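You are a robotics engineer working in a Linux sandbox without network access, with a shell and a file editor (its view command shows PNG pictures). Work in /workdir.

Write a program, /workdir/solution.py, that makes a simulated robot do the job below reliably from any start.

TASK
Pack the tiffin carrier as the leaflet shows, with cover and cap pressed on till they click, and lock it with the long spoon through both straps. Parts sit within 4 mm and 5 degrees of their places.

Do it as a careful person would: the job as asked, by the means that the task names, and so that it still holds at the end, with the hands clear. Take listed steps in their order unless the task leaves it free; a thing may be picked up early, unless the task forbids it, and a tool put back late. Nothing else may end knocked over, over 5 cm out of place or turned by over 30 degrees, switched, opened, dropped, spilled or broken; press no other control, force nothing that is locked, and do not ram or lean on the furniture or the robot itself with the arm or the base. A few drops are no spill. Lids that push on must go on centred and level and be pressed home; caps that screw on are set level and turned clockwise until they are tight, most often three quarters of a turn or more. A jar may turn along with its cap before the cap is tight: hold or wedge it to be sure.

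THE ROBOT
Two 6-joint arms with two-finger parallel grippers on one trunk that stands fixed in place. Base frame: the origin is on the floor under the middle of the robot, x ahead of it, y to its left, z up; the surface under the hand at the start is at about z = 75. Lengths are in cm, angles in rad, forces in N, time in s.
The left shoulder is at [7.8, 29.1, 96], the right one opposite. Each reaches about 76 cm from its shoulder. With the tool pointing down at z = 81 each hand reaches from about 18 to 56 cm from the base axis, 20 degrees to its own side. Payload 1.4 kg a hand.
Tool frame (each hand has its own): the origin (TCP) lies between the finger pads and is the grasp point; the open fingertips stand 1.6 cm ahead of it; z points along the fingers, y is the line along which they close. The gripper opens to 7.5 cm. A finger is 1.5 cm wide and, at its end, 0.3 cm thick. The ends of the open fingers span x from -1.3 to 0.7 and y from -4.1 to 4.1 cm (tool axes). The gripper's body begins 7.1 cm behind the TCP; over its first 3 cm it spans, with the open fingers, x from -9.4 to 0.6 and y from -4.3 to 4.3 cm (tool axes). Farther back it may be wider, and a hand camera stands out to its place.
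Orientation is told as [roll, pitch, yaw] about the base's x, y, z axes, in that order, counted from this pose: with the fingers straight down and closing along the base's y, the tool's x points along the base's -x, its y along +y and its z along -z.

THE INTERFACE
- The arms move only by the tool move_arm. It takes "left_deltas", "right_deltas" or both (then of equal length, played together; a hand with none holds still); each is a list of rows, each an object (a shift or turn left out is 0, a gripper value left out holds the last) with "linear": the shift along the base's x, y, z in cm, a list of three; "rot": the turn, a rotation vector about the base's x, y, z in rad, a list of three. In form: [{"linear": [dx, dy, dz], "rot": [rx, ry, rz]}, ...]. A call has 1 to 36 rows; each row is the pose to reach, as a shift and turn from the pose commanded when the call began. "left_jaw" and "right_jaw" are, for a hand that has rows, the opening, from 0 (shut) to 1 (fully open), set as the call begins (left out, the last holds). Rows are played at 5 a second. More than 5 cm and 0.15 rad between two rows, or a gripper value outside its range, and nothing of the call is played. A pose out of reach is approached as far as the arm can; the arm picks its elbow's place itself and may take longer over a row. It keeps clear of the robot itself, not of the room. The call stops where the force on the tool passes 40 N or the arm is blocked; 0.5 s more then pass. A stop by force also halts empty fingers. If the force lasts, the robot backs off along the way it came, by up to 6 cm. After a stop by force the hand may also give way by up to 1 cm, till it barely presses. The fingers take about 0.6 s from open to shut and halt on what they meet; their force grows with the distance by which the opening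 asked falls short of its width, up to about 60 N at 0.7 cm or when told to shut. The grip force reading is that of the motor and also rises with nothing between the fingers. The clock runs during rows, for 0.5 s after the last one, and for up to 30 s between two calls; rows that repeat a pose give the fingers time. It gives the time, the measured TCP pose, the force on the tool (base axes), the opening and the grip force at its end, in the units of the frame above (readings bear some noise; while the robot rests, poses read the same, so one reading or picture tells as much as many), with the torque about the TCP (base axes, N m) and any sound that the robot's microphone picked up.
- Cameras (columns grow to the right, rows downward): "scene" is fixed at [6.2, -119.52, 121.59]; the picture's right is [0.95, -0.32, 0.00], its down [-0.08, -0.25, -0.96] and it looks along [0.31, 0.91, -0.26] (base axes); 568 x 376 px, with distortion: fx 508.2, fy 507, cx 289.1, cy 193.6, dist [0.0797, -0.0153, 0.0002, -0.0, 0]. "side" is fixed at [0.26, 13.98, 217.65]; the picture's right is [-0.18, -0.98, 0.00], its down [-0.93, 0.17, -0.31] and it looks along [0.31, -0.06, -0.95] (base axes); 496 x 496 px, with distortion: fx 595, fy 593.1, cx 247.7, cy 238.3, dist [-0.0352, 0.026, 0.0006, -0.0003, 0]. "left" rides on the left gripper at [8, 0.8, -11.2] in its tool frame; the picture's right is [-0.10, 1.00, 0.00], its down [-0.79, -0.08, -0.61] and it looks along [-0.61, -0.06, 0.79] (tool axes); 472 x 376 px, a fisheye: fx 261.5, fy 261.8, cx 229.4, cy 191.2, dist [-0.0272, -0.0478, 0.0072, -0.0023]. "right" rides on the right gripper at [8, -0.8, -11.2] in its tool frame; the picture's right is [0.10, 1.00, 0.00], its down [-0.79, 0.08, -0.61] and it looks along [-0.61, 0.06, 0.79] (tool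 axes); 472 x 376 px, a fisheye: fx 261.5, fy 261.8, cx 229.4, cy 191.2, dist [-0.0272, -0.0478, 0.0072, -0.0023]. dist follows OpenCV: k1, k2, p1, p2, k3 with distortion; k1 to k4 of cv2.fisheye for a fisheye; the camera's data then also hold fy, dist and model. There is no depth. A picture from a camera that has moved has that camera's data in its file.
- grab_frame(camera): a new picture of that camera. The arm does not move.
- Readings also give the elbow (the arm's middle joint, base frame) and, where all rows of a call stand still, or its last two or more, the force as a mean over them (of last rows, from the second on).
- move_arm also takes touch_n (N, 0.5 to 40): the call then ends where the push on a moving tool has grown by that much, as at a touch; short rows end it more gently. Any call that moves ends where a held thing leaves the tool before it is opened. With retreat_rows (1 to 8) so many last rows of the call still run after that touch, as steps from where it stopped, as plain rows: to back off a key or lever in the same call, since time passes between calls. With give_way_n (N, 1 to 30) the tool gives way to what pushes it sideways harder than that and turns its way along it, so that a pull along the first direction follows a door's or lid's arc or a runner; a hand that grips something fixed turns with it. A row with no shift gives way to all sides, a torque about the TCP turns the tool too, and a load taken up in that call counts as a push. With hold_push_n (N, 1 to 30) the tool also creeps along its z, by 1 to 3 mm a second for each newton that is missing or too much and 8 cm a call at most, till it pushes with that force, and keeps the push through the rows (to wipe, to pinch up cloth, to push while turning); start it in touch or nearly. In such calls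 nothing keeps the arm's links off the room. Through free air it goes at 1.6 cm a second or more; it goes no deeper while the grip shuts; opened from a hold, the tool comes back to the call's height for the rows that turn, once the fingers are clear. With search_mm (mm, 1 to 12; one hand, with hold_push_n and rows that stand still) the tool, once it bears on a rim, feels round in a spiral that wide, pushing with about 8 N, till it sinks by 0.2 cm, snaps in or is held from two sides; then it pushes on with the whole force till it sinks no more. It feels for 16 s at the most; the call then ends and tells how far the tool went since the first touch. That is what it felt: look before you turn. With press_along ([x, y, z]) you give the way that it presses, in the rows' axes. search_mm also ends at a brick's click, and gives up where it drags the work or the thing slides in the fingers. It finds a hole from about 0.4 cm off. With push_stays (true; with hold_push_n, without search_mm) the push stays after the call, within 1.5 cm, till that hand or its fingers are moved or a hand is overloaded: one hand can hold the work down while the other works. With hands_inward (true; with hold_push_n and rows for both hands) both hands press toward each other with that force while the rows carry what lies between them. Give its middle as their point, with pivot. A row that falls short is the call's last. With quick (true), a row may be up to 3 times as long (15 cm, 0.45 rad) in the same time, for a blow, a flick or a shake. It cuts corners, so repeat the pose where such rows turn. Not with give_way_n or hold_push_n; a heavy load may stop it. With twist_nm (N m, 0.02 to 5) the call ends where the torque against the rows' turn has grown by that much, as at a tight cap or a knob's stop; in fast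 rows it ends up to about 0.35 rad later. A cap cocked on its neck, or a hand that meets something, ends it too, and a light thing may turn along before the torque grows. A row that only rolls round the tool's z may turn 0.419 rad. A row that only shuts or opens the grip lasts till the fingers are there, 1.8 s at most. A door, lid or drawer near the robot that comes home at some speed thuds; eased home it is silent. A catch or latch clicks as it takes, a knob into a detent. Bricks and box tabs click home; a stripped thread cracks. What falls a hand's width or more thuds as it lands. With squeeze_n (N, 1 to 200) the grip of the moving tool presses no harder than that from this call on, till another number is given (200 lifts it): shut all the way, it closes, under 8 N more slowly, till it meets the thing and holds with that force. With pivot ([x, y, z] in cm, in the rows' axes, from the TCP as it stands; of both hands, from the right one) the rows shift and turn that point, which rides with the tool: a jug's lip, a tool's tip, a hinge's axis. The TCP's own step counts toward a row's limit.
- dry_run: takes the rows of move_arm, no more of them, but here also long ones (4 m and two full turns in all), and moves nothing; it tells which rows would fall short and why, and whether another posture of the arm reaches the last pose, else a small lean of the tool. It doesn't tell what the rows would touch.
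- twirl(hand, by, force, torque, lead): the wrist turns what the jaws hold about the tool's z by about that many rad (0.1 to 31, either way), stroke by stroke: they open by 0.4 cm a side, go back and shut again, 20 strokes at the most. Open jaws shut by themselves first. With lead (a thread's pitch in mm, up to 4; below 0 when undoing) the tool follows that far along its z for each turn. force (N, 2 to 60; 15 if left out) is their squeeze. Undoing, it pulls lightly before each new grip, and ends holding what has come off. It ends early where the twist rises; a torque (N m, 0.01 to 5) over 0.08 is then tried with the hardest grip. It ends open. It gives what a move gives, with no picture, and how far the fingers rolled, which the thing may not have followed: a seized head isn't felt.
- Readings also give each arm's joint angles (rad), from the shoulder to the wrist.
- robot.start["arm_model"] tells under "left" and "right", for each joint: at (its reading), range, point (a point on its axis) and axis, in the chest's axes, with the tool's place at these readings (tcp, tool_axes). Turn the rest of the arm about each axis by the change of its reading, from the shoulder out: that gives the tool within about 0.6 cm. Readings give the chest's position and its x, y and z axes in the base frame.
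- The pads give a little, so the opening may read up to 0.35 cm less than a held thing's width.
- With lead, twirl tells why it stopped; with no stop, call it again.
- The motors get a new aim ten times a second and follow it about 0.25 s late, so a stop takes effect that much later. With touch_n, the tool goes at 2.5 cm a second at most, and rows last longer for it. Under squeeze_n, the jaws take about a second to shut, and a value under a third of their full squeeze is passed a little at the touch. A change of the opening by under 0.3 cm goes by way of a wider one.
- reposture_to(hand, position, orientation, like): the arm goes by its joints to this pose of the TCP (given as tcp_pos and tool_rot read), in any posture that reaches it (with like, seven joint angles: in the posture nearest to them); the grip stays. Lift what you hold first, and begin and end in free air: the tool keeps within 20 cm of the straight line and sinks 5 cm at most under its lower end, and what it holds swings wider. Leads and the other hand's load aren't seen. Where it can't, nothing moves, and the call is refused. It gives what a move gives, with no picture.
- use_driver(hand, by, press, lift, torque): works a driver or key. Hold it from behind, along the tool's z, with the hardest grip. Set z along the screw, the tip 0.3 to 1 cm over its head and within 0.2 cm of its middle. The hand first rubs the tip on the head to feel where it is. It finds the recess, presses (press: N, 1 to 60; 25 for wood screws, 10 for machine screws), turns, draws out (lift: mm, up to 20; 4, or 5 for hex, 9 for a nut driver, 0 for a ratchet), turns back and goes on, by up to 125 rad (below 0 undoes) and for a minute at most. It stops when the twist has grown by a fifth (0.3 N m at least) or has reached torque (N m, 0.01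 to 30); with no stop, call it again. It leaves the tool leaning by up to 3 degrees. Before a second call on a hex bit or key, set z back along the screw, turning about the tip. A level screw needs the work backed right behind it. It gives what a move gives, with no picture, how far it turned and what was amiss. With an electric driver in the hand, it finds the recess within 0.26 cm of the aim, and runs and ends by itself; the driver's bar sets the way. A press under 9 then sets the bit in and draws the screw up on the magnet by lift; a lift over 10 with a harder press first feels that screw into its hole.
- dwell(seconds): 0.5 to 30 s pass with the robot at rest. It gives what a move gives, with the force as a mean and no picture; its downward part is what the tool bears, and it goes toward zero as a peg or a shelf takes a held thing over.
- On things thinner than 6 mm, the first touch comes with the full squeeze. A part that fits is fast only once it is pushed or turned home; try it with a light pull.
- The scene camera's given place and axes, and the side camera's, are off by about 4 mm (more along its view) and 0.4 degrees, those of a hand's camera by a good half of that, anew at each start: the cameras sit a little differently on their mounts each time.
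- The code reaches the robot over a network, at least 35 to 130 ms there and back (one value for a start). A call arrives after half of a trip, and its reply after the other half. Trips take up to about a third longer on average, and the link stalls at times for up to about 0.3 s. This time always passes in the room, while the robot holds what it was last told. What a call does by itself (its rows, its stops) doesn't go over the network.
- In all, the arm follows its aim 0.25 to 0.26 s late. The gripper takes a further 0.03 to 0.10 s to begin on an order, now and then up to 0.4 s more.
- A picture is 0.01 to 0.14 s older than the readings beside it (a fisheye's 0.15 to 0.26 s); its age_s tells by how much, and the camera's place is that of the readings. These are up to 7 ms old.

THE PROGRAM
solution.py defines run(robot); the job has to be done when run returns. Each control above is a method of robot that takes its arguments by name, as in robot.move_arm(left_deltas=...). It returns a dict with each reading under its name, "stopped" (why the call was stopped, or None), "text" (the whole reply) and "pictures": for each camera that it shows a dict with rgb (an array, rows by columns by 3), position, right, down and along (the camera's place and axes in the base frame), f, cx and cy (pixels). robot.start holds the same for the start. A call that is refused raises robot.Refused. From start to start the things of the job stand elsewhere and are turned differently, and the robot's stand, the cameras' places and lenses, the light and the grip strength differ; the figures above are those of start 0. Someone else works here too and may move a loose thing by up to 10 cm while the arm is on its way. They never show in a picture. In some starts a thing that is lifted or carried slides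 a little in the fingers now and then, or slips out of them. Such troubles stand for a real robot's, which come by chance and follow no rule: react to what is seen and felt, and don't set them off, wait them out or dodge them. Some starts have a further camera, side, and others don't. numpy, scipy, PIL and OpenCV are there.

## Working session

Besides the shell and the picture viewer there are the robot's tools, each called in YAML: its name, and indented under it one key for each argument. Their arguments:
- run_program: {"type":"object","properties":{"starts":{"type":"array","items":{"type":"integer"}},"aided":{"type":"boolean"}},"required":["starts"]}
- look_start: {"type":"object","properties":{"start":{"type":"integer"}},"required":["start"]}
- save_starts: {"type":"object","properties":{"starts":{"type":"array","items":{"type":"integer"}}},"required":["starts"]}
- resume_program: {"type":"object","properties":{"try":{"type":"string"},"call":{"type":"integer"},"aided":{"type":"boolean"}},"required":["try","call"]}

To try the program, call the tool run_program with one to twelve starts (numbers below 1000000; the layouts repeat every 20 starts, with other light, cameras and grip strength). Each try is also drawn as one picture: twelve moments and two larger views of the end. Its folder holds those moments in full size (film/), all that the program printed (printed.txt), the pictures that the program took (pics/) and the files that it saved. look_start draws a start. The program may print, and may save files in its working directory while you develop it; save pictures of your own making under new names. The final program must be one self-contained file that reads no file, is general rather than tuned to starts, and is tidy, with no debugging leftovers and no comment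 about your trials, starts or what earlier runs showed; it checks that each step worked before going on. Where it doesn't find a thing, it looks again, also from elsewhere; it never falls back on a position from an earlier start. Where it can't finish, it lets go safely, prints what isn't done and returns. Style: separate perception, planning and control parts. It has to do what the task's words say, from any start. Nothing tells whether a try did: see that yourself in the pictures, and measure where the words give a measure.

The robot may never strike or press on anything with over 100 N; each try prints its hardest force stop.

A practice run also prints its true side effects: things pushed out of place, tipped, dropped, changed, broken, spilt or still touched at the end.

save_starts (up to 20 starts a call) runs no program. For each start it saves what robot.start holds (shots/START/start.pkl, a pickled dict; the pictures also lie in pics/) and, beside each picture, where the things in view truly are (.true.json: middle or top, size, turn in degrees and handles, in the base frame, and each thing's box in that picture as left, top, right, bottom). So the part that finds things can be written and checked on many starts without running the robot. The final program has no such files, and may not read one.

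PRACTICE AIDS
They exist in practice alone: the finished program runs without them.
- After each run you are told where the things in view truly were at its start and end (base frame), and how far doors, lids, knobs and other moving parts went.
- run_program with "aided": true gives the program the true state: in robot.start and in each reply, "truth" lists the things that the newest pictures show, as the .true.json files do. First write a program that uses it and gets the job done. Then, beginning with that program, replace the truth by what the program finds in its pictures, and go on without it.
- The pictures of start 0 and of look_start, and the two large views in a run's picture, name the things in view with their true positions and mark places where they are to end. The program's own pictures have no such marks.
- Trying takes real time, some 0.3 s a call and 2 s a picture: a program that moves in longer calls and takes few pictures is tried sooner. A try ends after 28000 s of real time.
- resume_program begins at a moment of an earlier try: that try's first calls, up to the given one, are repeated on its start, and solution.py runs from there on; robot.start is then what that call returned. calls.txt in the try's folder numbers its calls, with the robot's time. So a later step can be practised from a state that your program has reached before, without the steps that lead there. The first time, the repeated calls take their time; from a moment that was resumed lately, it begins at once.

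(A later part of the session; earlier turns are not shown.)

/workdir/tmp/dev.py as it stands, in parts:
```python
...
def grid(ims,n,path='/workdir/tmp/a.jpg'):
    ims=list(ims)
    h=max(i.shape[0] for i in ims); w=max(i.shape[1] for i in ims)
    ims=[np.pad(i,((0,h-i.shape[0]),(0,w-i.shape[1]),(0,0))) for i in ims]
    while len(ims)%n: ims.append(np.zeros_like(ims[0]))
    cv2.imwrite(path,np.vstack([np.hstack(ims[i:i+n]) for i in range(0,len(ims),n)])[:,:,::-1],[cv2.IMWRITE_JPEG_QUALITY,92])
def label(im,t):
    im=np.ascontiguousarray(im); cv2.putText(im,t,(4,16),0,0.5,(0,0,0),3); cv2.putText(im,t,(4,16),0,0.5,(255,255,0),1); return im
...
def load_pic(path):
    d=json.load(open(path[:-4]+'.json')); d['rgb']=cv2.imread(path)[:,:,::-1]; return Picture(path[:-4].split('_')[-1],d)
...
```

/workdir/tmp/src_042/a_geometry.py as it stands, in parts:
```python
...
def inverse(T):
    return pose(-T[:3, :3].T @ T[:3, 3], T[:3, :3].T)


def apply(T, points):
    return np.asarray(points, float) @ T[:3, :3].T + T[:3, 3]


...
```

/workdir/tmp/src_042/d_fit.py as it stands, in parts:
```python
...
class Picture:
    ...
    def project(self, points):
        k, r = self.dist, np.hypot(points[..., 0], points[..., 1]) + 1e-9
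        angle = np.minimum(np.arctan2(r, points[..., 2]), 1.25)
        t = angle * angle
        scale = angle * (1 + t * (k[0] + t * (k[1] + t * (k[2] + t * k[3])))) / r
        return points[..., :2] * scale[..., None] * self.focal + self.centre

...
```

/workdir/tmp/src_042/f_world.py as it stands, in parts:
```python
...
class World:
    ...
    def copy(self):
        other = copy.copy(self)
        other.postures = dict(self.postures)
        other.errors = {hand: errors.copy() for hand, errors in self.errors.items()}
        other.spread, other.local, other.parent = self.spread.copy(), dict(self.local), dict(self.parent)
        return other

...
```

run_program:
  starts: [72,73,74,75,76,77,78,79,80,81,82,83]

```text
start 72: the program ran to its end; ended at 1298 s after 737 calls; force stops 0; side effects: none; picture: runs/042_start72/film.png
truly, at the start (base frame, cm): carrier frame middle [58.2, 1.1, 82.6], turned -79.0 degrees; dal tin middle [42.2, -0.9, 77.0], turned 55.0 degrees; rice tin middle [43.6, -18.1, 77.8], turned -146.0 degrees; bread tin middle [36.1, 36.2, 77.8], turned 17.0 degrees; pickle pot middle [49.1, 37.9, 77.1], turned -76.0 degrees; carrier lid middle [41.6, -35.7, 77.8], turned 28.0 degrees; locking spoon middle [57.9, -25.4, 76.9], turned -89.0 degrees; dal cover middle [41.1, 17.9, 76.5], turned 106.0 degrees; pot cap middle [58.0, 38.8, 76.0], turned 13.0 degrees; holder cap middle [35.5, -53.4, 76.4], turned -49.0 degrees; toothpick holder middle [37.9, -51.1, 76.4], turned -46.0 degrees; first tiffin board middle [44.7, 26.4, 75.4], turned -94.0 degrees; curry plate middle [39.6, -66.7, 76.4], turned -50.0 degrees; second tiffin board middle [51.9, -27.5, 76.0], turned -89.0 degrees; teaspoon middle [59.5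, 28.0, 75.7], turned -84.0 degrees; tumbler middle [63.0, 14.5, 79.6], turned -90.0 degrees
truly, at the end (base frame, cm): carrier frame middle [42.4, 4.4, 82.6], turned -67.0 degrees; dal tin middle [42.3, 4.4, 77.4], turned 113.0 degrees; rice tin middle [42.3, 4.4, 81.4], turned -67.0 degrees; bread tin middle [42.3, 4.4, 85.4], turned -67.0 degrees; pickle pot middle [42.3, 4.3, 85.1], turned -158.0 degrees; carrier lid middle [42.3, 4.4, 89.4], turned 113.0 degrees; locking spoon middle [42.9, 3.0, 88.7], turned -66.0 degrees; pot cap middle [42.3, 4.3, 86.2], turned -111.0 degrees; holder cap middle [35.5, -53.4, 76.4], turned -49.0 degrees; toothpick holder middle [37.9, -51.1, 76.4], turned -46.0 degrees; curry plate middle [39.6, -66.7, 76.4], turned -50.0 degrees; first tiffin board middle [44.6, 25.9, 75.4], turned -95.0 degrees; second tiffin board middle [51.9, -27.5, 76.0], turned -89.0 degrees; jug lid middle [58.2, -75.2, 97.0], turned 28.0 degrees
Taking it up again: stopped in row 10 (right hand): the held thing left the tool; the commanded pose is now the measured one
Taking it up again: the rice does not go in
Taking it up again: stopped in row 23 (left hand): the held thing left the tool; the commanded pose is now the measured one
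Taking it up again: stopped in row 11 (right hand): the held thing left the tool; the commanded pose is now the measured one
Taking it up again: the right arm: out of reach
The carrier is packed and locked.

start 73: the program ran to its end; ended at 765 s after 413 calls; force stops 0; side effects: none; picture: runs/042_start73/film.png
truly, at the start (base frame, cm): carrier frame middle [35.1, -4.1, 82.6], turned 142.0 degrees; dal tin middle [32.6, 14.3, 77.8], turned 176.0 degrees; rice tin middle [33.5, -22.1, 77.8], turned -111.0 degrees; bread tin middle [31.9, 36.8, 77.8], turned -61.0 degrees; pickle pot middle [43.9, 37.9, 76.8], turned 155.0 degrees; carrier lid middle [34.3, -42.2, 77.8], turned -89.0 degrees; locking spoon middle [50.1, -31.9, 76.9], turned -89.0 degrees; dal cover middle [47.3, 12.5, 76.5], turned -90.0 degrees; pot cap middle [46.8, 23.5, 76.3], turned -90.0 degrees; first tiffin board middle [40.8, 21.0, 75.4], turned -90.0 degrees; second tiffin board middle [44.2, -34.1, 76.0], turned -89.0 degrees; teaspoon middle [54.5, 23.0, 75.7], turned -84.0 degrees; tumbler middle [58.0, 9.5, 79.6], turned -90.0 degrees
truly, at the end (base frame, cm): carrier frame middle [39.2, -2.3, 82.6], turned 112.0 degrees; dal tin middle [39.1, -2.3, 77.4], turned 112.0 degrees; rice tin middle [39.1, -2.5, 81.4], turned -68.0 degrees; bread tin middle [39.1, -2.3, 85.4], turned -68.0 degrees; pickle pot middle [39.0, -2.3, 85.1], turned 176.0 degrees; carrier lid middle [39.1, -2.4, 89.4], turned -68.0 degrees; locking spoon middle [39.9, -3.8, 88.3], turned -68.0 degrees; dal cover middle [39.1, -2.3, 78.4], turned -8.0 degrees; pot cap middle [39.0, -2.3, 86.2], turned 23.0 degrees; toothpick holder middle [32.8, -56.1, 76.4], turned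 -46.0 degrees; holder cap middle [30.4, -58.4, 76.4], turned -49.0 degrees; second tiffin board middle [44.2, -34.1, 76.0], turned -89.0 degrees; curry plate middle [34.6, -71.7, 76.4], turned -50.0 degrees; first tiffin board middle [40.8, 21.0, 75.4], turned -90.0 degrees
The carrier is packed and locked.

start 74: the program ran to its end; ended at 871 s after 481 calls; force stops 0; side effects: none; picture: runs/042_start74/film.png
truly, at the start (base frame, cm): carrier frame middle [50.6, -15.9, 82.6], turned -41.0 degrees; dal tin middle [30.4, 8.0, 77.8], turned 17.0 degrees; rice tin middle [33.6, -22.9, 77.4], turned -42.0 degrees; bread tin middle [30.8, 32.0, 77.6], turned 140.0 degrees; pickle pot middle [42.4, 27.9, 77.1], turned 137.0 degrees; carrier lid middle [33.7, -51.0, 77.8], turned 38.0 degrees; locking spoon middle [50.0, -41.2, 76.9], turned -91.0 degrees; dal cover middle [46.3, 6.0, 76.5], turned -90.0 degrees; pot cap middle [35.8, -9.8, 75.5], turned -61.0 degrees; second tiffin board middle [43.9, -43.1, 76.0], turned -91.0 degrees; first tiffin board middle [39.8, 14.5, 75.4], turned -90.0 degrees; tumbler middle [58.0, -0.5, 79.6], turned -90.0 degrees; teaspoon middle [54.5, 13.0, 75.7], turned -84.0 degrees
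truly, at the end (base frame, cm): carrier frame middle [40.1, -7.4, 82.6], turned -67.0 degrees; dal tin middle [40.0, -7.3, 77.4], turned -68.0 degrees; rice tin middle [40.1, -7.5, 81.4], turned 112.0 degrees; bread tin middle [40.0, -7.3, 85.4], turned 113.0 degrees; pickle pot middle [40.1, -7.3, 85.1], turned 71.0 degrees; carrier lid middle [40.2, -7.3, 89.4], turned 113.0 degrees; locking spoon middle [40.7, -8.8, 88.3], turned -67.0 degrees; dal cover middle [40.0, -7.3, 78.4], turned -83.0 degrees; pot cap middle [40.1, -7.3, 86.2], turned -117.0 degrees; toothpick holder middle [32.8, -66.1, 76.4], turned -46.0 degrees; second tiffin board middle [44.0, -43.1, 76.0], turned -91.0 degrees; holder cap middle [30.4, -68.4, 76.4], turned -49.0 degrees; first tiffin board middle [39.8, 14.5, 75.4], turned -90.0 degrees
Taking it up again: the cap is not where it was
The carrier is packed and locked.

start 75: the program ran to its end; ended at 1184 s after 702 calls; force stops 0; side effects: none; picture: runs/042_start75/film.png
truly, at the start (base frame, cm): carrier frame middle [53.5, -9.7, 82.6], turned -42.0 degrees; dal tin middle [36.1, 7.1, 77.8], turned 31.0 degrees; rice tin middle [34.5, -12.9, 77.0], turned 134.0 degrees; bread tin middle [35.6, 24.3, 77.8], turned 45.0 degrees; pickle pot middle [52.9, 31.6, 77.1], turned -61.0 degrees; carrier lid middle [38.2, -49.9, 77.8], turned 173.0 degrees; locking spoon middle [54.6, -35.4, 76.9], turned -89.0 degrees; dal cover middle [50.9, 7.8, 76.5], turned -89.0 degrees; pot cap middle [48.6, 19.0, 76.3], turned -62.0 degrees; first tiffin board middle [44.3, 16.1, 75.4], turned -89.0 degrees; second tiffin board middle [48.6, -37.5, 76.0], turned -89.0 degrees; tumbler middle [63.0, 4.5,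 79.6], turned -90.0 degrees; teaspoon middle [59.5, 18.0, 75.7], turned -84.0 degrees
truly, at the end (base frame, cm): carrier frame middle [44.8, -5.8, 82.6], turned -67.0 degrees; dal tin middle [44.8, -5.8, 77.4], turned 113.0 degrees; rice tin middle [44.7, -5.8, 81.4], turned 113.0 degrees; bread tin middle [44.8, -5.8, 85.4], turned -65.0 degrees; pickle pot middle [44.8, -5.8, 85.1], turned -130.0 degrees; carrier lid middle [44.7, -5.8, 89.4], turned -66.0 degrees; locking spoon middle [45.5, -7.2, 88.3], turned -66.0 degrees; dal cover middle [44.8, -5.8, 78.4], turned -81.0 degrees; pot cap middle [44.8, -5.8, 86.2], turned -175.0 degrees; toothpick holder middle [37.8, -61.1, 76.4], turned -46.0 degrees; holder cap middle [35.4, -63.4, 76.4], turned -49.0 degrees; second tiffin board middle [48.6, -37.5, 76.0], turned -89.0 degrees; curry plate middle [39.6, -76.7, 76.4], turned -50.0 degrees
Taking it up again: the spoon does not go in
Taking it up again: the spoon does not go in
The carrier is packed and locked.

start 76: the program ran to its end; ended at 952 s after 501 calls; force stops 0; side effects: none; picture: runs/042_start76/film.png
truly, at the start (base frame, cm): carrier frame middle [43.2, -6.9, 82.6], turned 71.0 degrees; dal tin middle [39.1, 10.4, 77.8], turned 44.0 degrees; rice tin middle [43.3, -28.5, 77.8], turned -179.0 degrees; bread tin middle [43.2, 28.4, 77.8], turned -89.0 degrees; pickle pot middle [44.5, 40.5, 76.3], turned 160.0 degrees; carrier lid middle [46.5, -44.9, 77.8], turned -166.0 degrees; locking spoon middle [58.0, -31.5, 76.9], turned -90.0 degrees; dal cover middle [55.6, 12.1, 76.5], turned -89.0 degrees; pot cap middle [55.3, 41.1, 75.5], turned 174.0 degrees; holder cap middle [40.4, -58.4, 76.4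], turned -49.0 degrees; toothpick holder middle [42.8, -56.1, 76.4], turned -46.0 degrees; second tiffin board middle [52.0, -33.5, 76.0], turned -90.0 degrees; curry plate middle [44.6, -71.7, 76.4], turned -50.0 degrees; first tiffin board middle [49.0, 20.5, 75.4], turned -89.0 degrees
truly, at the end (base frame, cm): carrier frame middle [43.2, -9.1, 82.6], turned 88.0 degrees; dal tin middle [43.1, -9.2, 77.4], turned 88.0 degrees; rice tin middle [43.1, -9.2, 81.4], turned -92.0 degrees; bread tin middle [43.1, -9.0, 85.4], turned -92.0 degrees; pickle pot middle [43.2, -9.0, 85.1], turned 105.0 degrees; carrier lid middle [43.1, -9.1, 89.4], turned -92.0 degrees; locking spoon middle [39.9, -26.7, 76.1], turned -104.0 degrees; dal cover middle [43.1, -9.2, 78.4], turned -136.0 degrees; pot cap middle [43.2, -9.0, 86.2], turned 110.0 degrees; holder cap middle [40.4, -58.4, 76.4], turned -49.0 degrees; toothpick holder middle [42.8, -56.1, 76.4], turned -46.0 degrees; second tiffin board middle [52.0, -33.5, 76.0], turned -90.0 degrees; curry plate middle [44.6, -71.7, 76.4], turned -50.0 degrees
Taking it up again: the carrier is not where it was
Taking it up again: stopped in row 9 (left hand): the held thing left the tool; the commanded pose is now the measured one
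Taking it up again: stopped in row 27 (right hand): the held thing left the tool; the commanded pose is now the measured one
Taking it up again: no way to go on was found
Taking it up again: no way to go on was found
Taking it up again: no way to go on was found
Taking it up again: no way to go on was found
Taking it up again: no way to go on was found
Taking it up again: no way to go on was found
Taking it up again: no way to go on was found
Taking it up again: no way to go on was found
Taking it up again: no way to go on was found
Taking it up again: no way to go on was found
Taking it up again: no way to go on was found
Stopped: no way to go on was found
Not done: spoon

start 77: the program ran to its end; ended at 857 s after 455 calls; force stops 0; side effects: none; picture: runs/042_start77/film.png
truly, at the start (base frame, cm): carrier frame middle [51.5, 2.7, 82.6], turned -89.0 degrees; dal tin middle [36.5, 24.3, 77.8], turned 151.0 degrees; rice tin middle [43.7, -13.1, 77.8], turned 75.0 degrees; bread tin middle [39.1, 45.7, 77.8], turned 26.0 degrees; pickle pot middle [50.5, 30.0, 77.1], turned -144.0 degrees; carrier lid middle [40.9, -29.8, 77.8], turned 151.0 degrees; locking spoon middle [56.5, -21.2, 76.9], turned -92.0 degrees; dal cover middle [51.5, 16.7, 76.5], turned -23.0 degrees; pot cap middle [35.4, 4.1, 75.5], turned 83.0 degrees; first tiffin board middle [45.8, 31.0, 75.4], turned -90.0 degrees; second tiffin board middle [50.5, -22.9, 76.0], turned -92.0 degrees; tumbler middle [63.0, 19.5, 79.6], turned -90.0 degrees; toothpick holder middle [37.8, -46.1, 76.4], turned -46.0 degrees; teaspoon middle [59.5, 33.0, 75.7], turned -84.0 degrees; holder cap middle [35.4, -48.4, 76.4], turned -49.0 degrees
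truly, at the end (base frame, cm): carrier frame middle [51.5, 2.6, 82.6], turned -87.0 degrees; dal tin middle [51.3, 2.7, 77.4], turned 93.0 degrees; rice tin middle [51.4, 2.6, 81.4], turned 94.0 degrees; bread tin middle [51.5, 2.6, 85.4], turned -86.0 degrees; pickle pot middle [51.5, 2.5, 85.1], turned -177.0 degrees; carrier lid middle [51.5, 2.7, 89.4], turned 93.0 degrees; locking spoon middle [51.5, 1.2, 88.3], turned -87.0 degrees; dal cover middle [51.3, 2.7, 78.4], turned -49.0 degrees; pot cap middle [51.5, 2.5, 86.2], turned 70.0 degrees; holder cap middle [35.4, -48.4, 76.4], turned -49.0 degrees; toothpick holder middle [37.8, -46.1, 76.4], turned -46.0 degrees; curry plate middle [39.6, -61.7, 76.4], turned -50.0 degrees; first tiffin board middle [45.8, 31.0, 75.4], turned -90.0 degrees; jug lid middle [58.2, -70.2, 97.0], turned 28.0 degrees; water jug middle [56.0, -71.4, 85.9], turned 28.0 degrees; second tiffin board middle [50.5, -22.9, 76.0], turned -92.0 degrees
Taking it up again: the pot is not where it was
The carrier is packed and locked.

start 78: the program ran to its end; ended at 837 s after 456 calls; force stops 0; side effects: none; picture: runs/042_start78/film.png
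truly, at the start (base frame, cm): carrier frame middle [49.9, -12.4, 82.6], turned -92.0 degrees; dal tin middle [33.6, 12.6, 77.8], turned 30.0 degrees; rice tin middle [37.6, -27.1, 77.8], turned -95.0 degrees; bread tin middle [33.0, 30.4, 77.8], turned 74.0 degrees; pickle pot middle [42.5, -2.7, 76.3], turned -168.0 degrees; carrier lid middle [36.2, -46.8, 77.8], turned -95.0 degrees; locking spoon middle [48.7, -37.9, 76.9], turned -95.0 degrees; dal cover middle [32.6, -12.5, 75.7], turned 148.0 degrees; pot cap middle [47.6, 26.6, 76.3], turned 58.0 degrees; second tiffin board middle [42.5, -39.4, 76.0], turned -95.0 degrees; first tiffin board middle [40.5, 17.6, 75.4], turned -91.0 degrees; tumbler middle [58.0, 4.5, 79.6], turned -90.0 degrees; leaflet middle [71.6, -34.6, 88.3], turned -93.0 degrees; teaspoon middle [54.5, 18.0, 75.7], turned -84.0 degrees
truly, at the end (base frame, cm): carrier frame middle [43.0, -4.5, 82.6], turned -67.0 degrees; dal tin middle [42.9, -4.5, 77.4], turned -67.0 degrees; rice tin middle [42.9, -4.5, 81.4], turned -67.0 degrees; bread tin middle [42.9, -4.4, 85.4], turned -67.0 degrees; pickle pot middle [42.9, -4.3, 85.1], turned 169.0 degrees; carrier lid middle [43.0, -4.3, 89.4], turned -67.0 degrees; locking spoon middle [43.5, -5.8, 88.3], turned -67.0 degrees; dal cover middle [42.9, -4.5, 78.4], turned 96.0 degrees; pot cap middle [42.9, -4.3, 86.2], turned -10.0 degrees; toothpick holder middle [32.8, -61.1, 76.4], turned -46.0 degrees; holder cap middle [30.4, -63.4, 76.4], turned -49.0 degrees; second tiffin board middle [42.5, -39.4, 76.0], turned -95.0 degrees; curry plate middle [34.6, -76.7, 76.4], turned -50.0 degrees; first tiffin board middle [40.5, 17.6, 75.4], turned -91.0 degrees
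The carrier is packed and locked.

start 79: the program ran to its end; ended at 818 s after 437 calls; force stops 0; side effects: none; picture: runs/042_start79/film.png
truly, at the start (base frame, cm): carrier frame middle [47.9, 7.2, 82.6], turned -12.0 degrees; dal tin middle [27.6, 26.3, 77.8], turned 114.0 degrees; rice tin middle [28.1, -12.9, 77.8], turned 65.0 degrees; bread tin middle [26.9, 44.3, 77.8], turned -163.0 degrees; pickle pot middle [30.3, 11.8, 76.3], turned -106.0 degrees; carrier lid middle [34.4, -33.9, 77.8], turned -174.0 degrees; locking spoon middle [45.7, -21.2, 76.9], turned -91.0 degrees; dal cover middle [42.3, 22.5, 76.5], turned -90.0 degrees; pot cap middle [42.3, 46.7, 76.3], turned 93.0 degrees; second tiffin board middle [39.7, -23.1, 76.0], turned -91.0 degrees; first tiffin board middle [35.8, 31.0, 75.4], turned -90.0 degrees; tumbler middle [53.0, 19.5, 79.6], turned -90.0 degrees; teaspoon middle [49.5, 33.0, 75.7], turned -84.0 degrees; leaflet middle [63.2, -22.0, 88.3], turned -91.0 degrees; toothpick holder middle [27.8, -46.1, 76.4], turned -46.0 degrees; holder cap middle [25.4, -48.4, 76.4], turned -49.0 degrees
truly, at the end (base frame, cm): carrier frame middle [36.8, 2.4, 82.6], turned 87.0 degrees; dal tin middle [36.7, 2.5, 77.4], turned -93.0 degrees; rice tin middle [36.8, 2.3, 81.4], turned 87.0 degrees; bread tin middle [36.8, 2.3, 85.4], turned 86.0 degrees; pickle pot middle [36.8, 2.2, 85.1], turned -47.0 degrees; carrier lid middle [36.8, 2.5, 89.4], turned -94.0 degrees; locking spoon middle [36.7, 0.9, 88.3], turned -93.0 degrees; pot cap middle [36.8, 2.2, 86.2], turned -14.0 degrees; holder cap middle [25.4, -48.4, 76.4], turned -49.0 degrees; toothpick holder middle [27.8, -46.1, 76.4], turned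 -46.0 degrees; curry plate middle [29.6, -61.7, 76.4], turned -50.0 degrees; first tiffin board middle [35.8, 31.0, 75.4], turned -90.0 degrees; jug lid middle [48.2, -70.2, 97.0], turned 28.0 degrees; water jug middle [46.0, -71.4, 85.9], turned 28.0 degrees; second tiffin board middle [39.7, -23.1, 76.0], turned -91.0 degrees; teaspoon middle [49.5, 33.0, 75.7], turned -84.0 degrees
The carrier is packed and locked.

start 80: the program ran to its end; ended at 842 s after 438 calls; force stops 0; side effects: none; picture: runs/042_start80/film.png
truly, at the start (base frame, cm): carrier frame middle [47.6, 3.5, 82.6], turned -116.0 degrees; dal tin middle [33.0, 21.8, 77.8], turned -93.0 degrees; rice tin middle [32.0, -16.4, 77.8], turned -171.0 degrees; bread tin middle [32.5, 36.6, 77.8], turned 92.0 degrees; pickle pot middle [45.6, 44.7, 77.1], turned 26.0 degrees; carrier lid middle [33.6, -33.9, 77.8], turned 72.0 degrees; locking spoon middle [48.0, -21.5, 76.9], turned -90.0 degrees; dal cover middle [33.1, 2.6, 75.7], turned 23.0 degrees; pot cap middle [42.5, 33.5, 76.3], turned -20.0 degrees; first tiffin board middle [39.2, 29.4, 75.4], turned -93.0 degrees; second tiffin board middle [42.0, -23.5, 76.0], turned -90.0 degrees; tumbler middle [58.0, 19.5, 79.6], turned -90.0 degrees; teaspoon middle [54.5, 33.0, 75.7], turned -84.0 degrees
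truly, at the end (base frame, cm): carrier frame middle [37.1, 0.7, 82.6], turned -89.0 degrees; dal tin middle [37.1, 0.8, 77.4], turned -89.0 degrees; rice tin middle [37.2, 0.6, 81.4], turned -89.0 degrees; bread tin middle [37.1, 0.7, 85.4], turned -89.0 degrees; pickle pot middle [37.0, 0.7, 85.1], turned -63.0 degrees; carrier lid middle [37.2, 0.6, 89.4], turned 90.0 degrees; locking spoon middle [37.3, -0.8, 88.3], turned -89.0 degrees; dal cover middle [37.1, 0.8, 78.4], turned 173.0 degrees; pot cap middle [37.0, 0.7, 86.2], turned -110.0 degrees; holder cap middle [30.4, -48.4, 76.4], turned -49.0 degrees; toothpick holder middle [32.8, -46.1, 76.4], turned -46.0 degrees; curry plate middle [34.6, -61.7, 76.4], turned -50.0 degrees; first tiffin board middle [39.2, 29.4, 75.4], turned -93.0 degrees; jug lid middle [53.2, -70.2, 97.0], turned 28.0 degrees; second tiffin board middle [42.0, -23.5, 76.0], turned -90.0 degrees; water jug middle [51.0, -71.4, 85.9], turned 28.0 degrees
The carrier is packed and locked.

start 81: the program ran to its end; ended at 1077 s after 603 calls; force stops 0; side effects: none; picture: runs/042_start81/film.png
truly, at the start (base frame, cm): carrier frame middle [44.0, -6.3, 82.6], turned 14.0 degrees; dal tin middle [40.1, 13.0, 77.8], turned -90.0 degrees; rice tin middle [36.5, -22.6, 77.8], turned 155.0 degrees; bread tin middle [37.9, 31.3, 77.8], turned 144.0 degrees; pickle pot middle [51.1, 27.9, 77.1], turned -116.0 degrees; carrier lid middle [38.9, -42.0, 77.8], turned -24.0 degrees; locking spoon middle [52.9, -31.0, 76.9], turned -87.0 degrees; dal cover middle [52.3, 12.5, 76.5], turned -90.0 degrees; pot cap middle [50.1, 37.7, 76.1], turned -169.0 degrees; holder cap middle [35.4, -58.4, 76.4],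 turned -49.0 degrees; toothpick holder middle [37.8, -56.1, 76.4], turned -46.0 degrees; first tiffin board middle [45.8, 21.0, 75.4], turned -90.0 degrees; second tiffin board middle [47.0, -33.2, 76.0], turned -87.0 degrees; curry plate middle [39.6, -71.7, 76.4], turned -50.0 degrees; teaspoon middle [59.5, 23.0, 75.7], turned -84.0 degrees; tumbler middle [63.0, 9.5, 79.6], turned -90.0 degrees
truly, at the end (base frame, cm): carrier frame middle [44.3, -1.4, 82.6], turned -92.0 degrees; dal tin middle [44.2, -1.3, 77.4], turned -92.0 degrees; rice tin middle [44.3, -1.5, 81.4], turned -93.0 degrees; bread tin middle [44.3, -1.3, 85.4], turned 88.0 degrees; pickle pot middle [44.3, -1.4, 85.1], turned 167.0 degrees; carrier lid middle [44.4, -1.5, 89.4], turned -92.0 degrees; locking spoon middle [44.2, -2.9, 88.3], turned -92.0 degrees; dal cover middle [44.2, -1.3, 78.4], turned -2.0 degrees; pot cap middle [44.3, -1.4, 86.2], turned 115.0 degrees; holder cap middle [35.4, -58.4, 76.4], turned -49.0 degrees; toothpick holder middle [37.8, -56.1, 76.4], turned -46.0 degrees; second tiffin board middle [47.0, -33.2, 76.0], turned -87.0 degrees; curry plate middle [39.6, -71.7, 76.4], turned -50.0 degrees; first tiffin board middle [45.8, 21.0, 75.4], turned -90.0 degrees
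The carrier is packed and locked.

start 82: the program ran to its end; ended at 783 s after 415 calls; force stops 0; side effects: none; picture: runs/042_start82/film.png
truly, at the start (base frame, cm): carrier frame middle [54.4, 4.0, 82.6], turned -32.0 degrees; dal tin middle [41.9, 23.3, 77.8], turned 11.0 degrees; rice tin middle [39.6, -10.8, 77.8], turned -91.0 degrees; bread tin middle [40.2, 48.0, 77.8], turned -68.0 degrees; pickle pot middle [57.5, 52.3, 76.3], turned 177.0 degrees; carrier lid middle [46.1, -33.8, 77.8], turned 94.0 degrees; locking spoon middle [54.9, -21.3, 76.9], turned -85.0 degrees; dal cover middle [40.1, 5.4, 75.7], turned -82.0 degrees; pot cap middle [45.8, 35.1, 76.3], turned 117.0 degrees; holder cap middle [35.4, -48.4, 76.4], turned -49.0 degrees; toothpick holder middle [37.8, -46.1, 76.4], turned -46.0 degrees; curry plate middle [39.6, -61.7, 76.4], turned -50.0 degrees; first tiffin board middle [44.6, 32.5, 75.4], turned -89.0 degrees; second tiffin board middle [49.1, -23.9, 76.0], turned -85.0 degrees; jug lid middle [58.2, -70.2, 97.0], turned 28.0 degrees; tumbler middle [63.0, 19.5, 79.6], turned -90.0 degrees
truly, at the end (base frame, cm): carrier frame middle [45.1, 3.4, 82.6], turned -83.0 degrees; dal tin middle [45.0, 3.4, 77.4], turned -83.0 degrees; rice tin middle [45.0, 3.4, 81.4], turned -83.0 degrees; bread tin middle [45.0, 3.4, 85.4], turned -83.0 degrees; pickle pot middle [45.0, 3.3, 85.1], turned -177.0 degrees; carrier lid middle [45.1, 3.5, 89.4], turned 97.0 degrees; locking spoon middle [45.3, 1.8, 88.3], turned -83.0 degrees; dal cover middle [45.0, 3.4, 78.4], turned -165.0 degrees; pot cap middle [45.0, 3.3, 86.2], turned 124.0 degrees; holder cap middle [35.4, -48.4, 76.4], turned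 -49.0 degrees; toothpick holder middle [37.8, -46.1, 76.4], turned -46.0 degrees; curry plate middle [39.6, -61.7, 76.4], turned -50.0 degrees; first tiffin board middle [44.6, 32.5, 75.4], turned -89.0 degrees; jug lid middle [58.2, -70.2, 97.0], turned 28.0 degrees; second tiffin board middle [49.1, -23.9, 76.0], turned -85.0 degrees; water jug middle [56.0, -71.4, 85.9], turned 28.0 degrees
Taking it up again: the lid is not where it was
The carrier is packed and locked.

start 83: the program ran to its end; ended at 664 s after 364 calls; force stops 0; side effects: none; picture: runs/042_start83/film.png
truly, at the start (base frame, cm): carrier frame middle [42.2, 3.1, 82.6], turned -89.0 degrees; dal tin middle [40.1, 19.0, 77.8], turned 94.0 degrees; rice tin middle [31.3, -12.8, 77.8], turned -74.0 degrees; bread tin middle [30.1, 39.0, 77.8], turned -90.0 degrees; pickle pot middle [24.7, 28.9, 77.1], turned -159.0 degrees; carrier lid middle [31.3, -33.6, 77.8], turned 30.0 degrees; locking spoon middle [46.2, -21.3, 76.9], turned -84.0 degrees; dal cover middle [40.9, 33.3, 76.5], turned 178.0 degrees; pot cap middle [29.3, 3.8, 75.5], turned 52.0 degrees; second tiffin board middle [40.5, -24.0, 76.0], turned -84.0 degrees; first tiffin board middle [35.8, 31.0, 75.4], turned -90.0 degrees; tumbler middle [53.0, 19.5, 79.6], turned -90.0 degrees; teaspoon middle [49.5, 33.0, 75.7], turned -84.0 degrees; leaflet middle [66.0, -21.5, 88.3], turned -90.0 degrees; toothpick holder middle [27.8, -46.1, 76.4], turned -46.0 degrees; holder cap middle [25.4, -48.4, 76.4], turned -49.0 degrees
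truly, at the end (base frame, cm): carrier frame middle [42.1, 3.1, 82.6], turned -89.0 degrees; dal tin middle [42.1, 3.0, 77.4], turned 91.0 degrees; rice tin middle [42.0, 3.2, 81.4], turned -89.0 degrees; bread tin middle [42.1, 3.2, 85.4], turned 91.0 degrees; pickle pot middle [42.1, 3.1, 85.1], turned -114.0 degrees; carrier lid middle [42.2, 3.1, 89.4], turned 91.0 degrees; locking spoon middle [42.3, 1.5, 88.3], turned -88.0 degrees; dal cover middle [42.1, 3.0, 78.4], turned -91.0 degrees; pot cap middle [42.1, 3.1, 86.2], turned 143.0 degrees; holder cap middle [25.4, -48.4, 76.4], turned -49.0 degrees; toothpick holder middle [27.8, -46.1, 76.4], turned -46.0 degrees; curry plate middle [29.6, -61.7, 76.4], turned -50.0 degrees; first tiffin board middle [35.8, 31.0, 75.4], turned -90.0 degrees; jug lid middle [48.2, -70.2, 97.0], turned 28.0 degrees; water jug middle [46.0, -71.4, 85.9], turned 28.0 degrees; second tiffin board middle [40.5, -24.0, 76.0], turned -84.0 degrees
The carrier is packed and locked.
```

```bash
cd /workdir; ls runs | tail -13; ls runs/042_start76 runs/042_start76/film; wc -l runs/042_start76/calls.txt; tail -50 runs/042_start76/calls.txt | cut -c1-160
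```

```text
041_start71
042_start72
042_start73
042_start74
042_start75
042_start76
042_start77
042_start78
042_start79
042_start80
042_start81
042_start82
042_start83
runs/042_start76:
calls.txt
film
film.png
pics
printed.txt
solution.py

runs/042_start76/film:
00_0s.png
01_27s.png
02_95s.png
03_129s.png
04_164s.png
05_234s.png
06_296s.png
07_412s.png
08_516s.png
09_643s.png
10_890s.png
11_952s.png
501 runs/042_start76/calls.txt
452 870.0 s dry_run
453 873.7 s move_arm
454 873.8 s grab_frame
455 874.1 s dry_run
456 877.8 s move_arm
457 877.9 s grab_frame
458 881.0 s move_arm
459 882.4 s move_arm
460 882.6 s dry_run
461 886.2 s move_arm
462 886.3 s grab_frame
463 886.7 s dry_run
464 890.3 s move_arm
465 890.4 s grab_frame
466 893.5 s move_arm
467 895.0 s move_arm
468 895.1 s dry_run
469 898.8 s move_arm
470 898.9 s grab_frame
471 899.2 s dry_run
472 902.8 s move_arm
473 902.9 s grab_frame
474 906.1 s move_arm
475 907.5 s move_arm
476 907.7 s dry_run
477 911.3 s move_arm
478 911.5 s grab_frame
479 911.8 s dry_run
480 915.4 s move_arm
481 915.5 s grab_frame
482 918.7 s move_arm
483 920.1 s move_arm
484 920.2 s dry_run
485 923.9 s move_arm
486 924.0 s grab_frame
487 924.3 s dry_run
488 927.9 s move_arm
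489 928.0 s grab_frame
490 931.2 s move_arm
491 932.6 s move_arm
492 932.8 s dry_run
493 936.4 s move_arm
494 936.5 s grab_frame
495 936.8 s dry_run
496 940.5 s move_arm
497 940.6 s grab_frame
498 943.7 s move_arm
499 945.1 s move_arm
500 945.3 s dry_run
501 951.7 s move_arm
```

View /workdir/runs/042_start72/film.png

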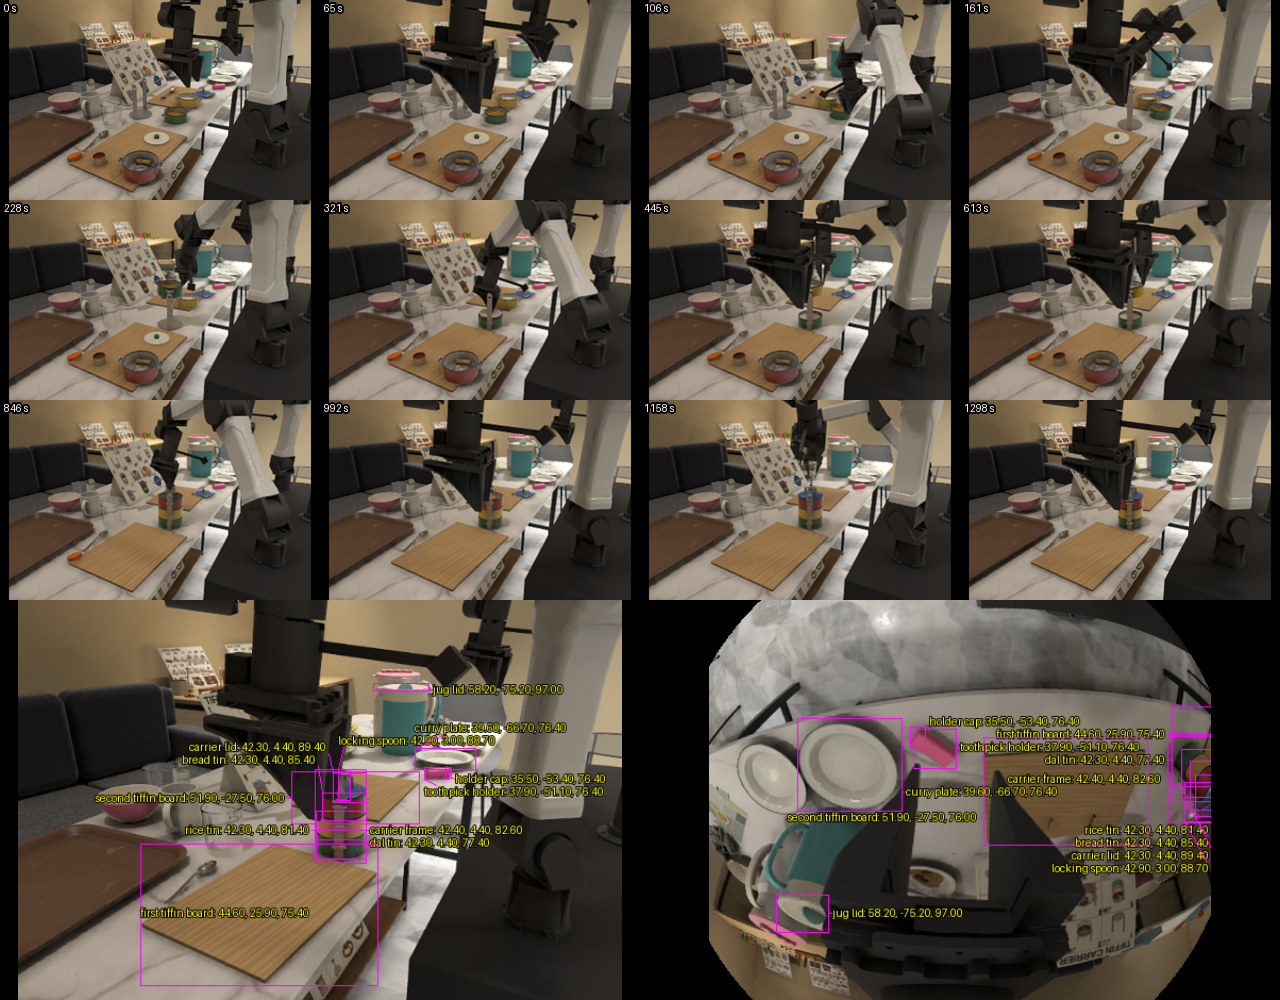

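View /workdir/runs/042_start76/film.png

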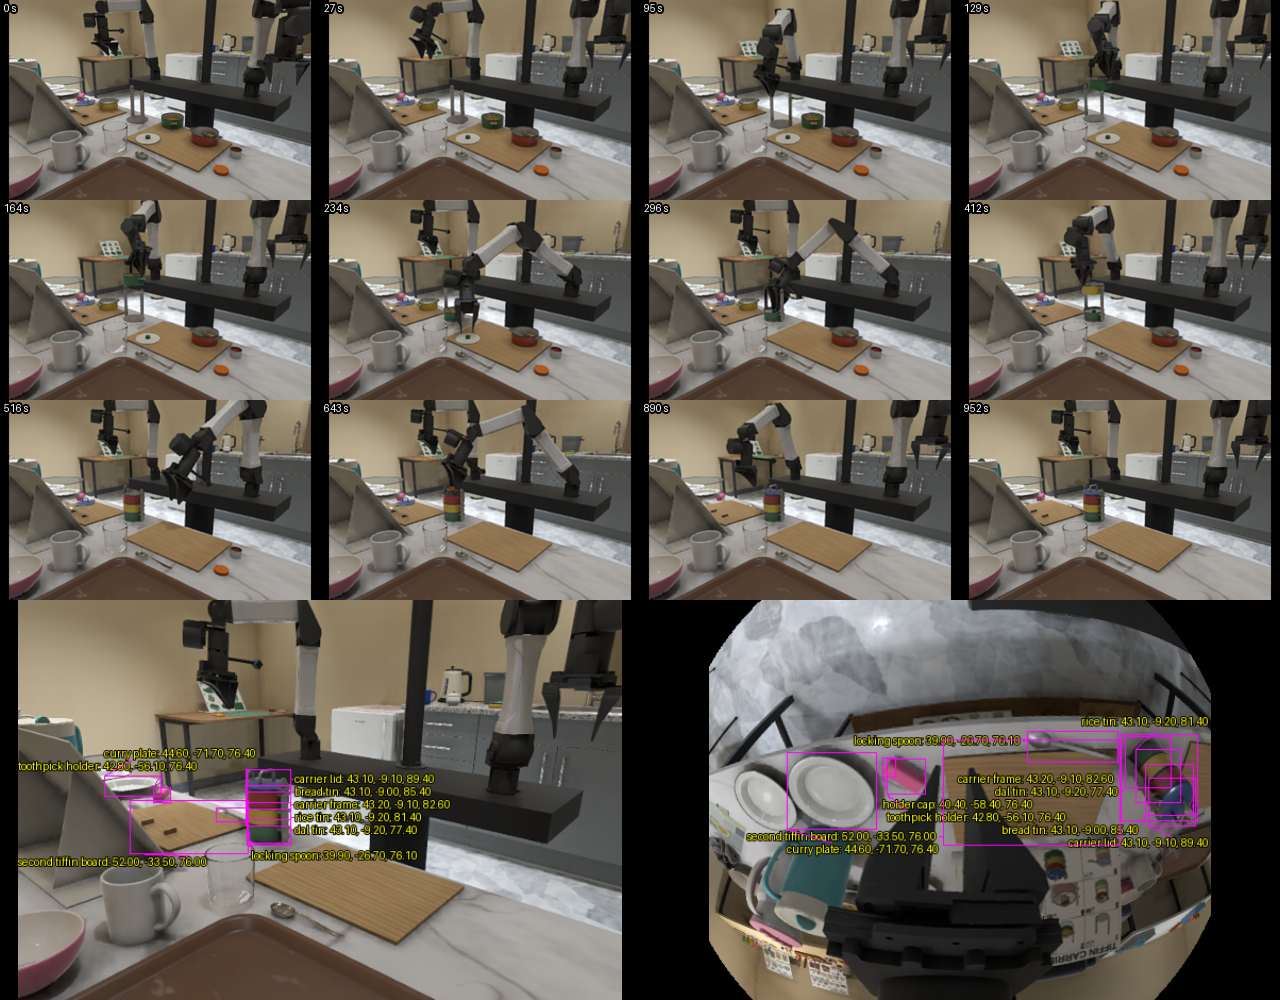

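```bash
cd /workdir/tmp; export OMP_NUM_THREADS=1 OPENBLAS_NUM_THREADS=1; cat > y5.py <<'E'
from dev import *
ims=[]
def crop(f,point,h=70,k=3):
    p=load_pic(f); px=p.project(apply(inverse(p.given),np.array([point],float)))[0]
    im=cv2.getRectSubPix(np.clip(p.raw*1.1,0,255).astype(np.uint8),(2*h,2*h),tuple(map(float,px)))
    return label(cv2.resize(im,None,fx=k,fy=k,interpolation=cv2.INTER_CUBIC)[::-1,::-1].copy(),f.split('/')[-3][4:]+' '+f.split('/')[-1])
fs=sorted(glob.glob('/workdir/runs/042_start72/pics/*.png'),key=lambda f:int(f.split('/')[-1].split('_')[0]))
for f in fs[-8:]: ims.append(crop(f,(43.5,1,88.7),100,2.2))
fs=sorted(glob.glob('/workdir/runs/042_start73/pics/*.png'),key=lambda f:int(f.split('/')[-1].split('_')[0]))
for f in fs[-2:]: ims.append(crop(f,(40.5,-5,88.7),100,2.2))
fs=sorted(glob.glob('/workdir/runs/042_start76/pics/*.png'),key=lambda f:int(f.split('/')[-1].split('_')[0]))
for f in fs[-2:]: ims.append(crop(f,(39.9,-26.7,76.1),100,2.2))
grid(ims,4)
E
python y5.py
```

```text
(no output)
```

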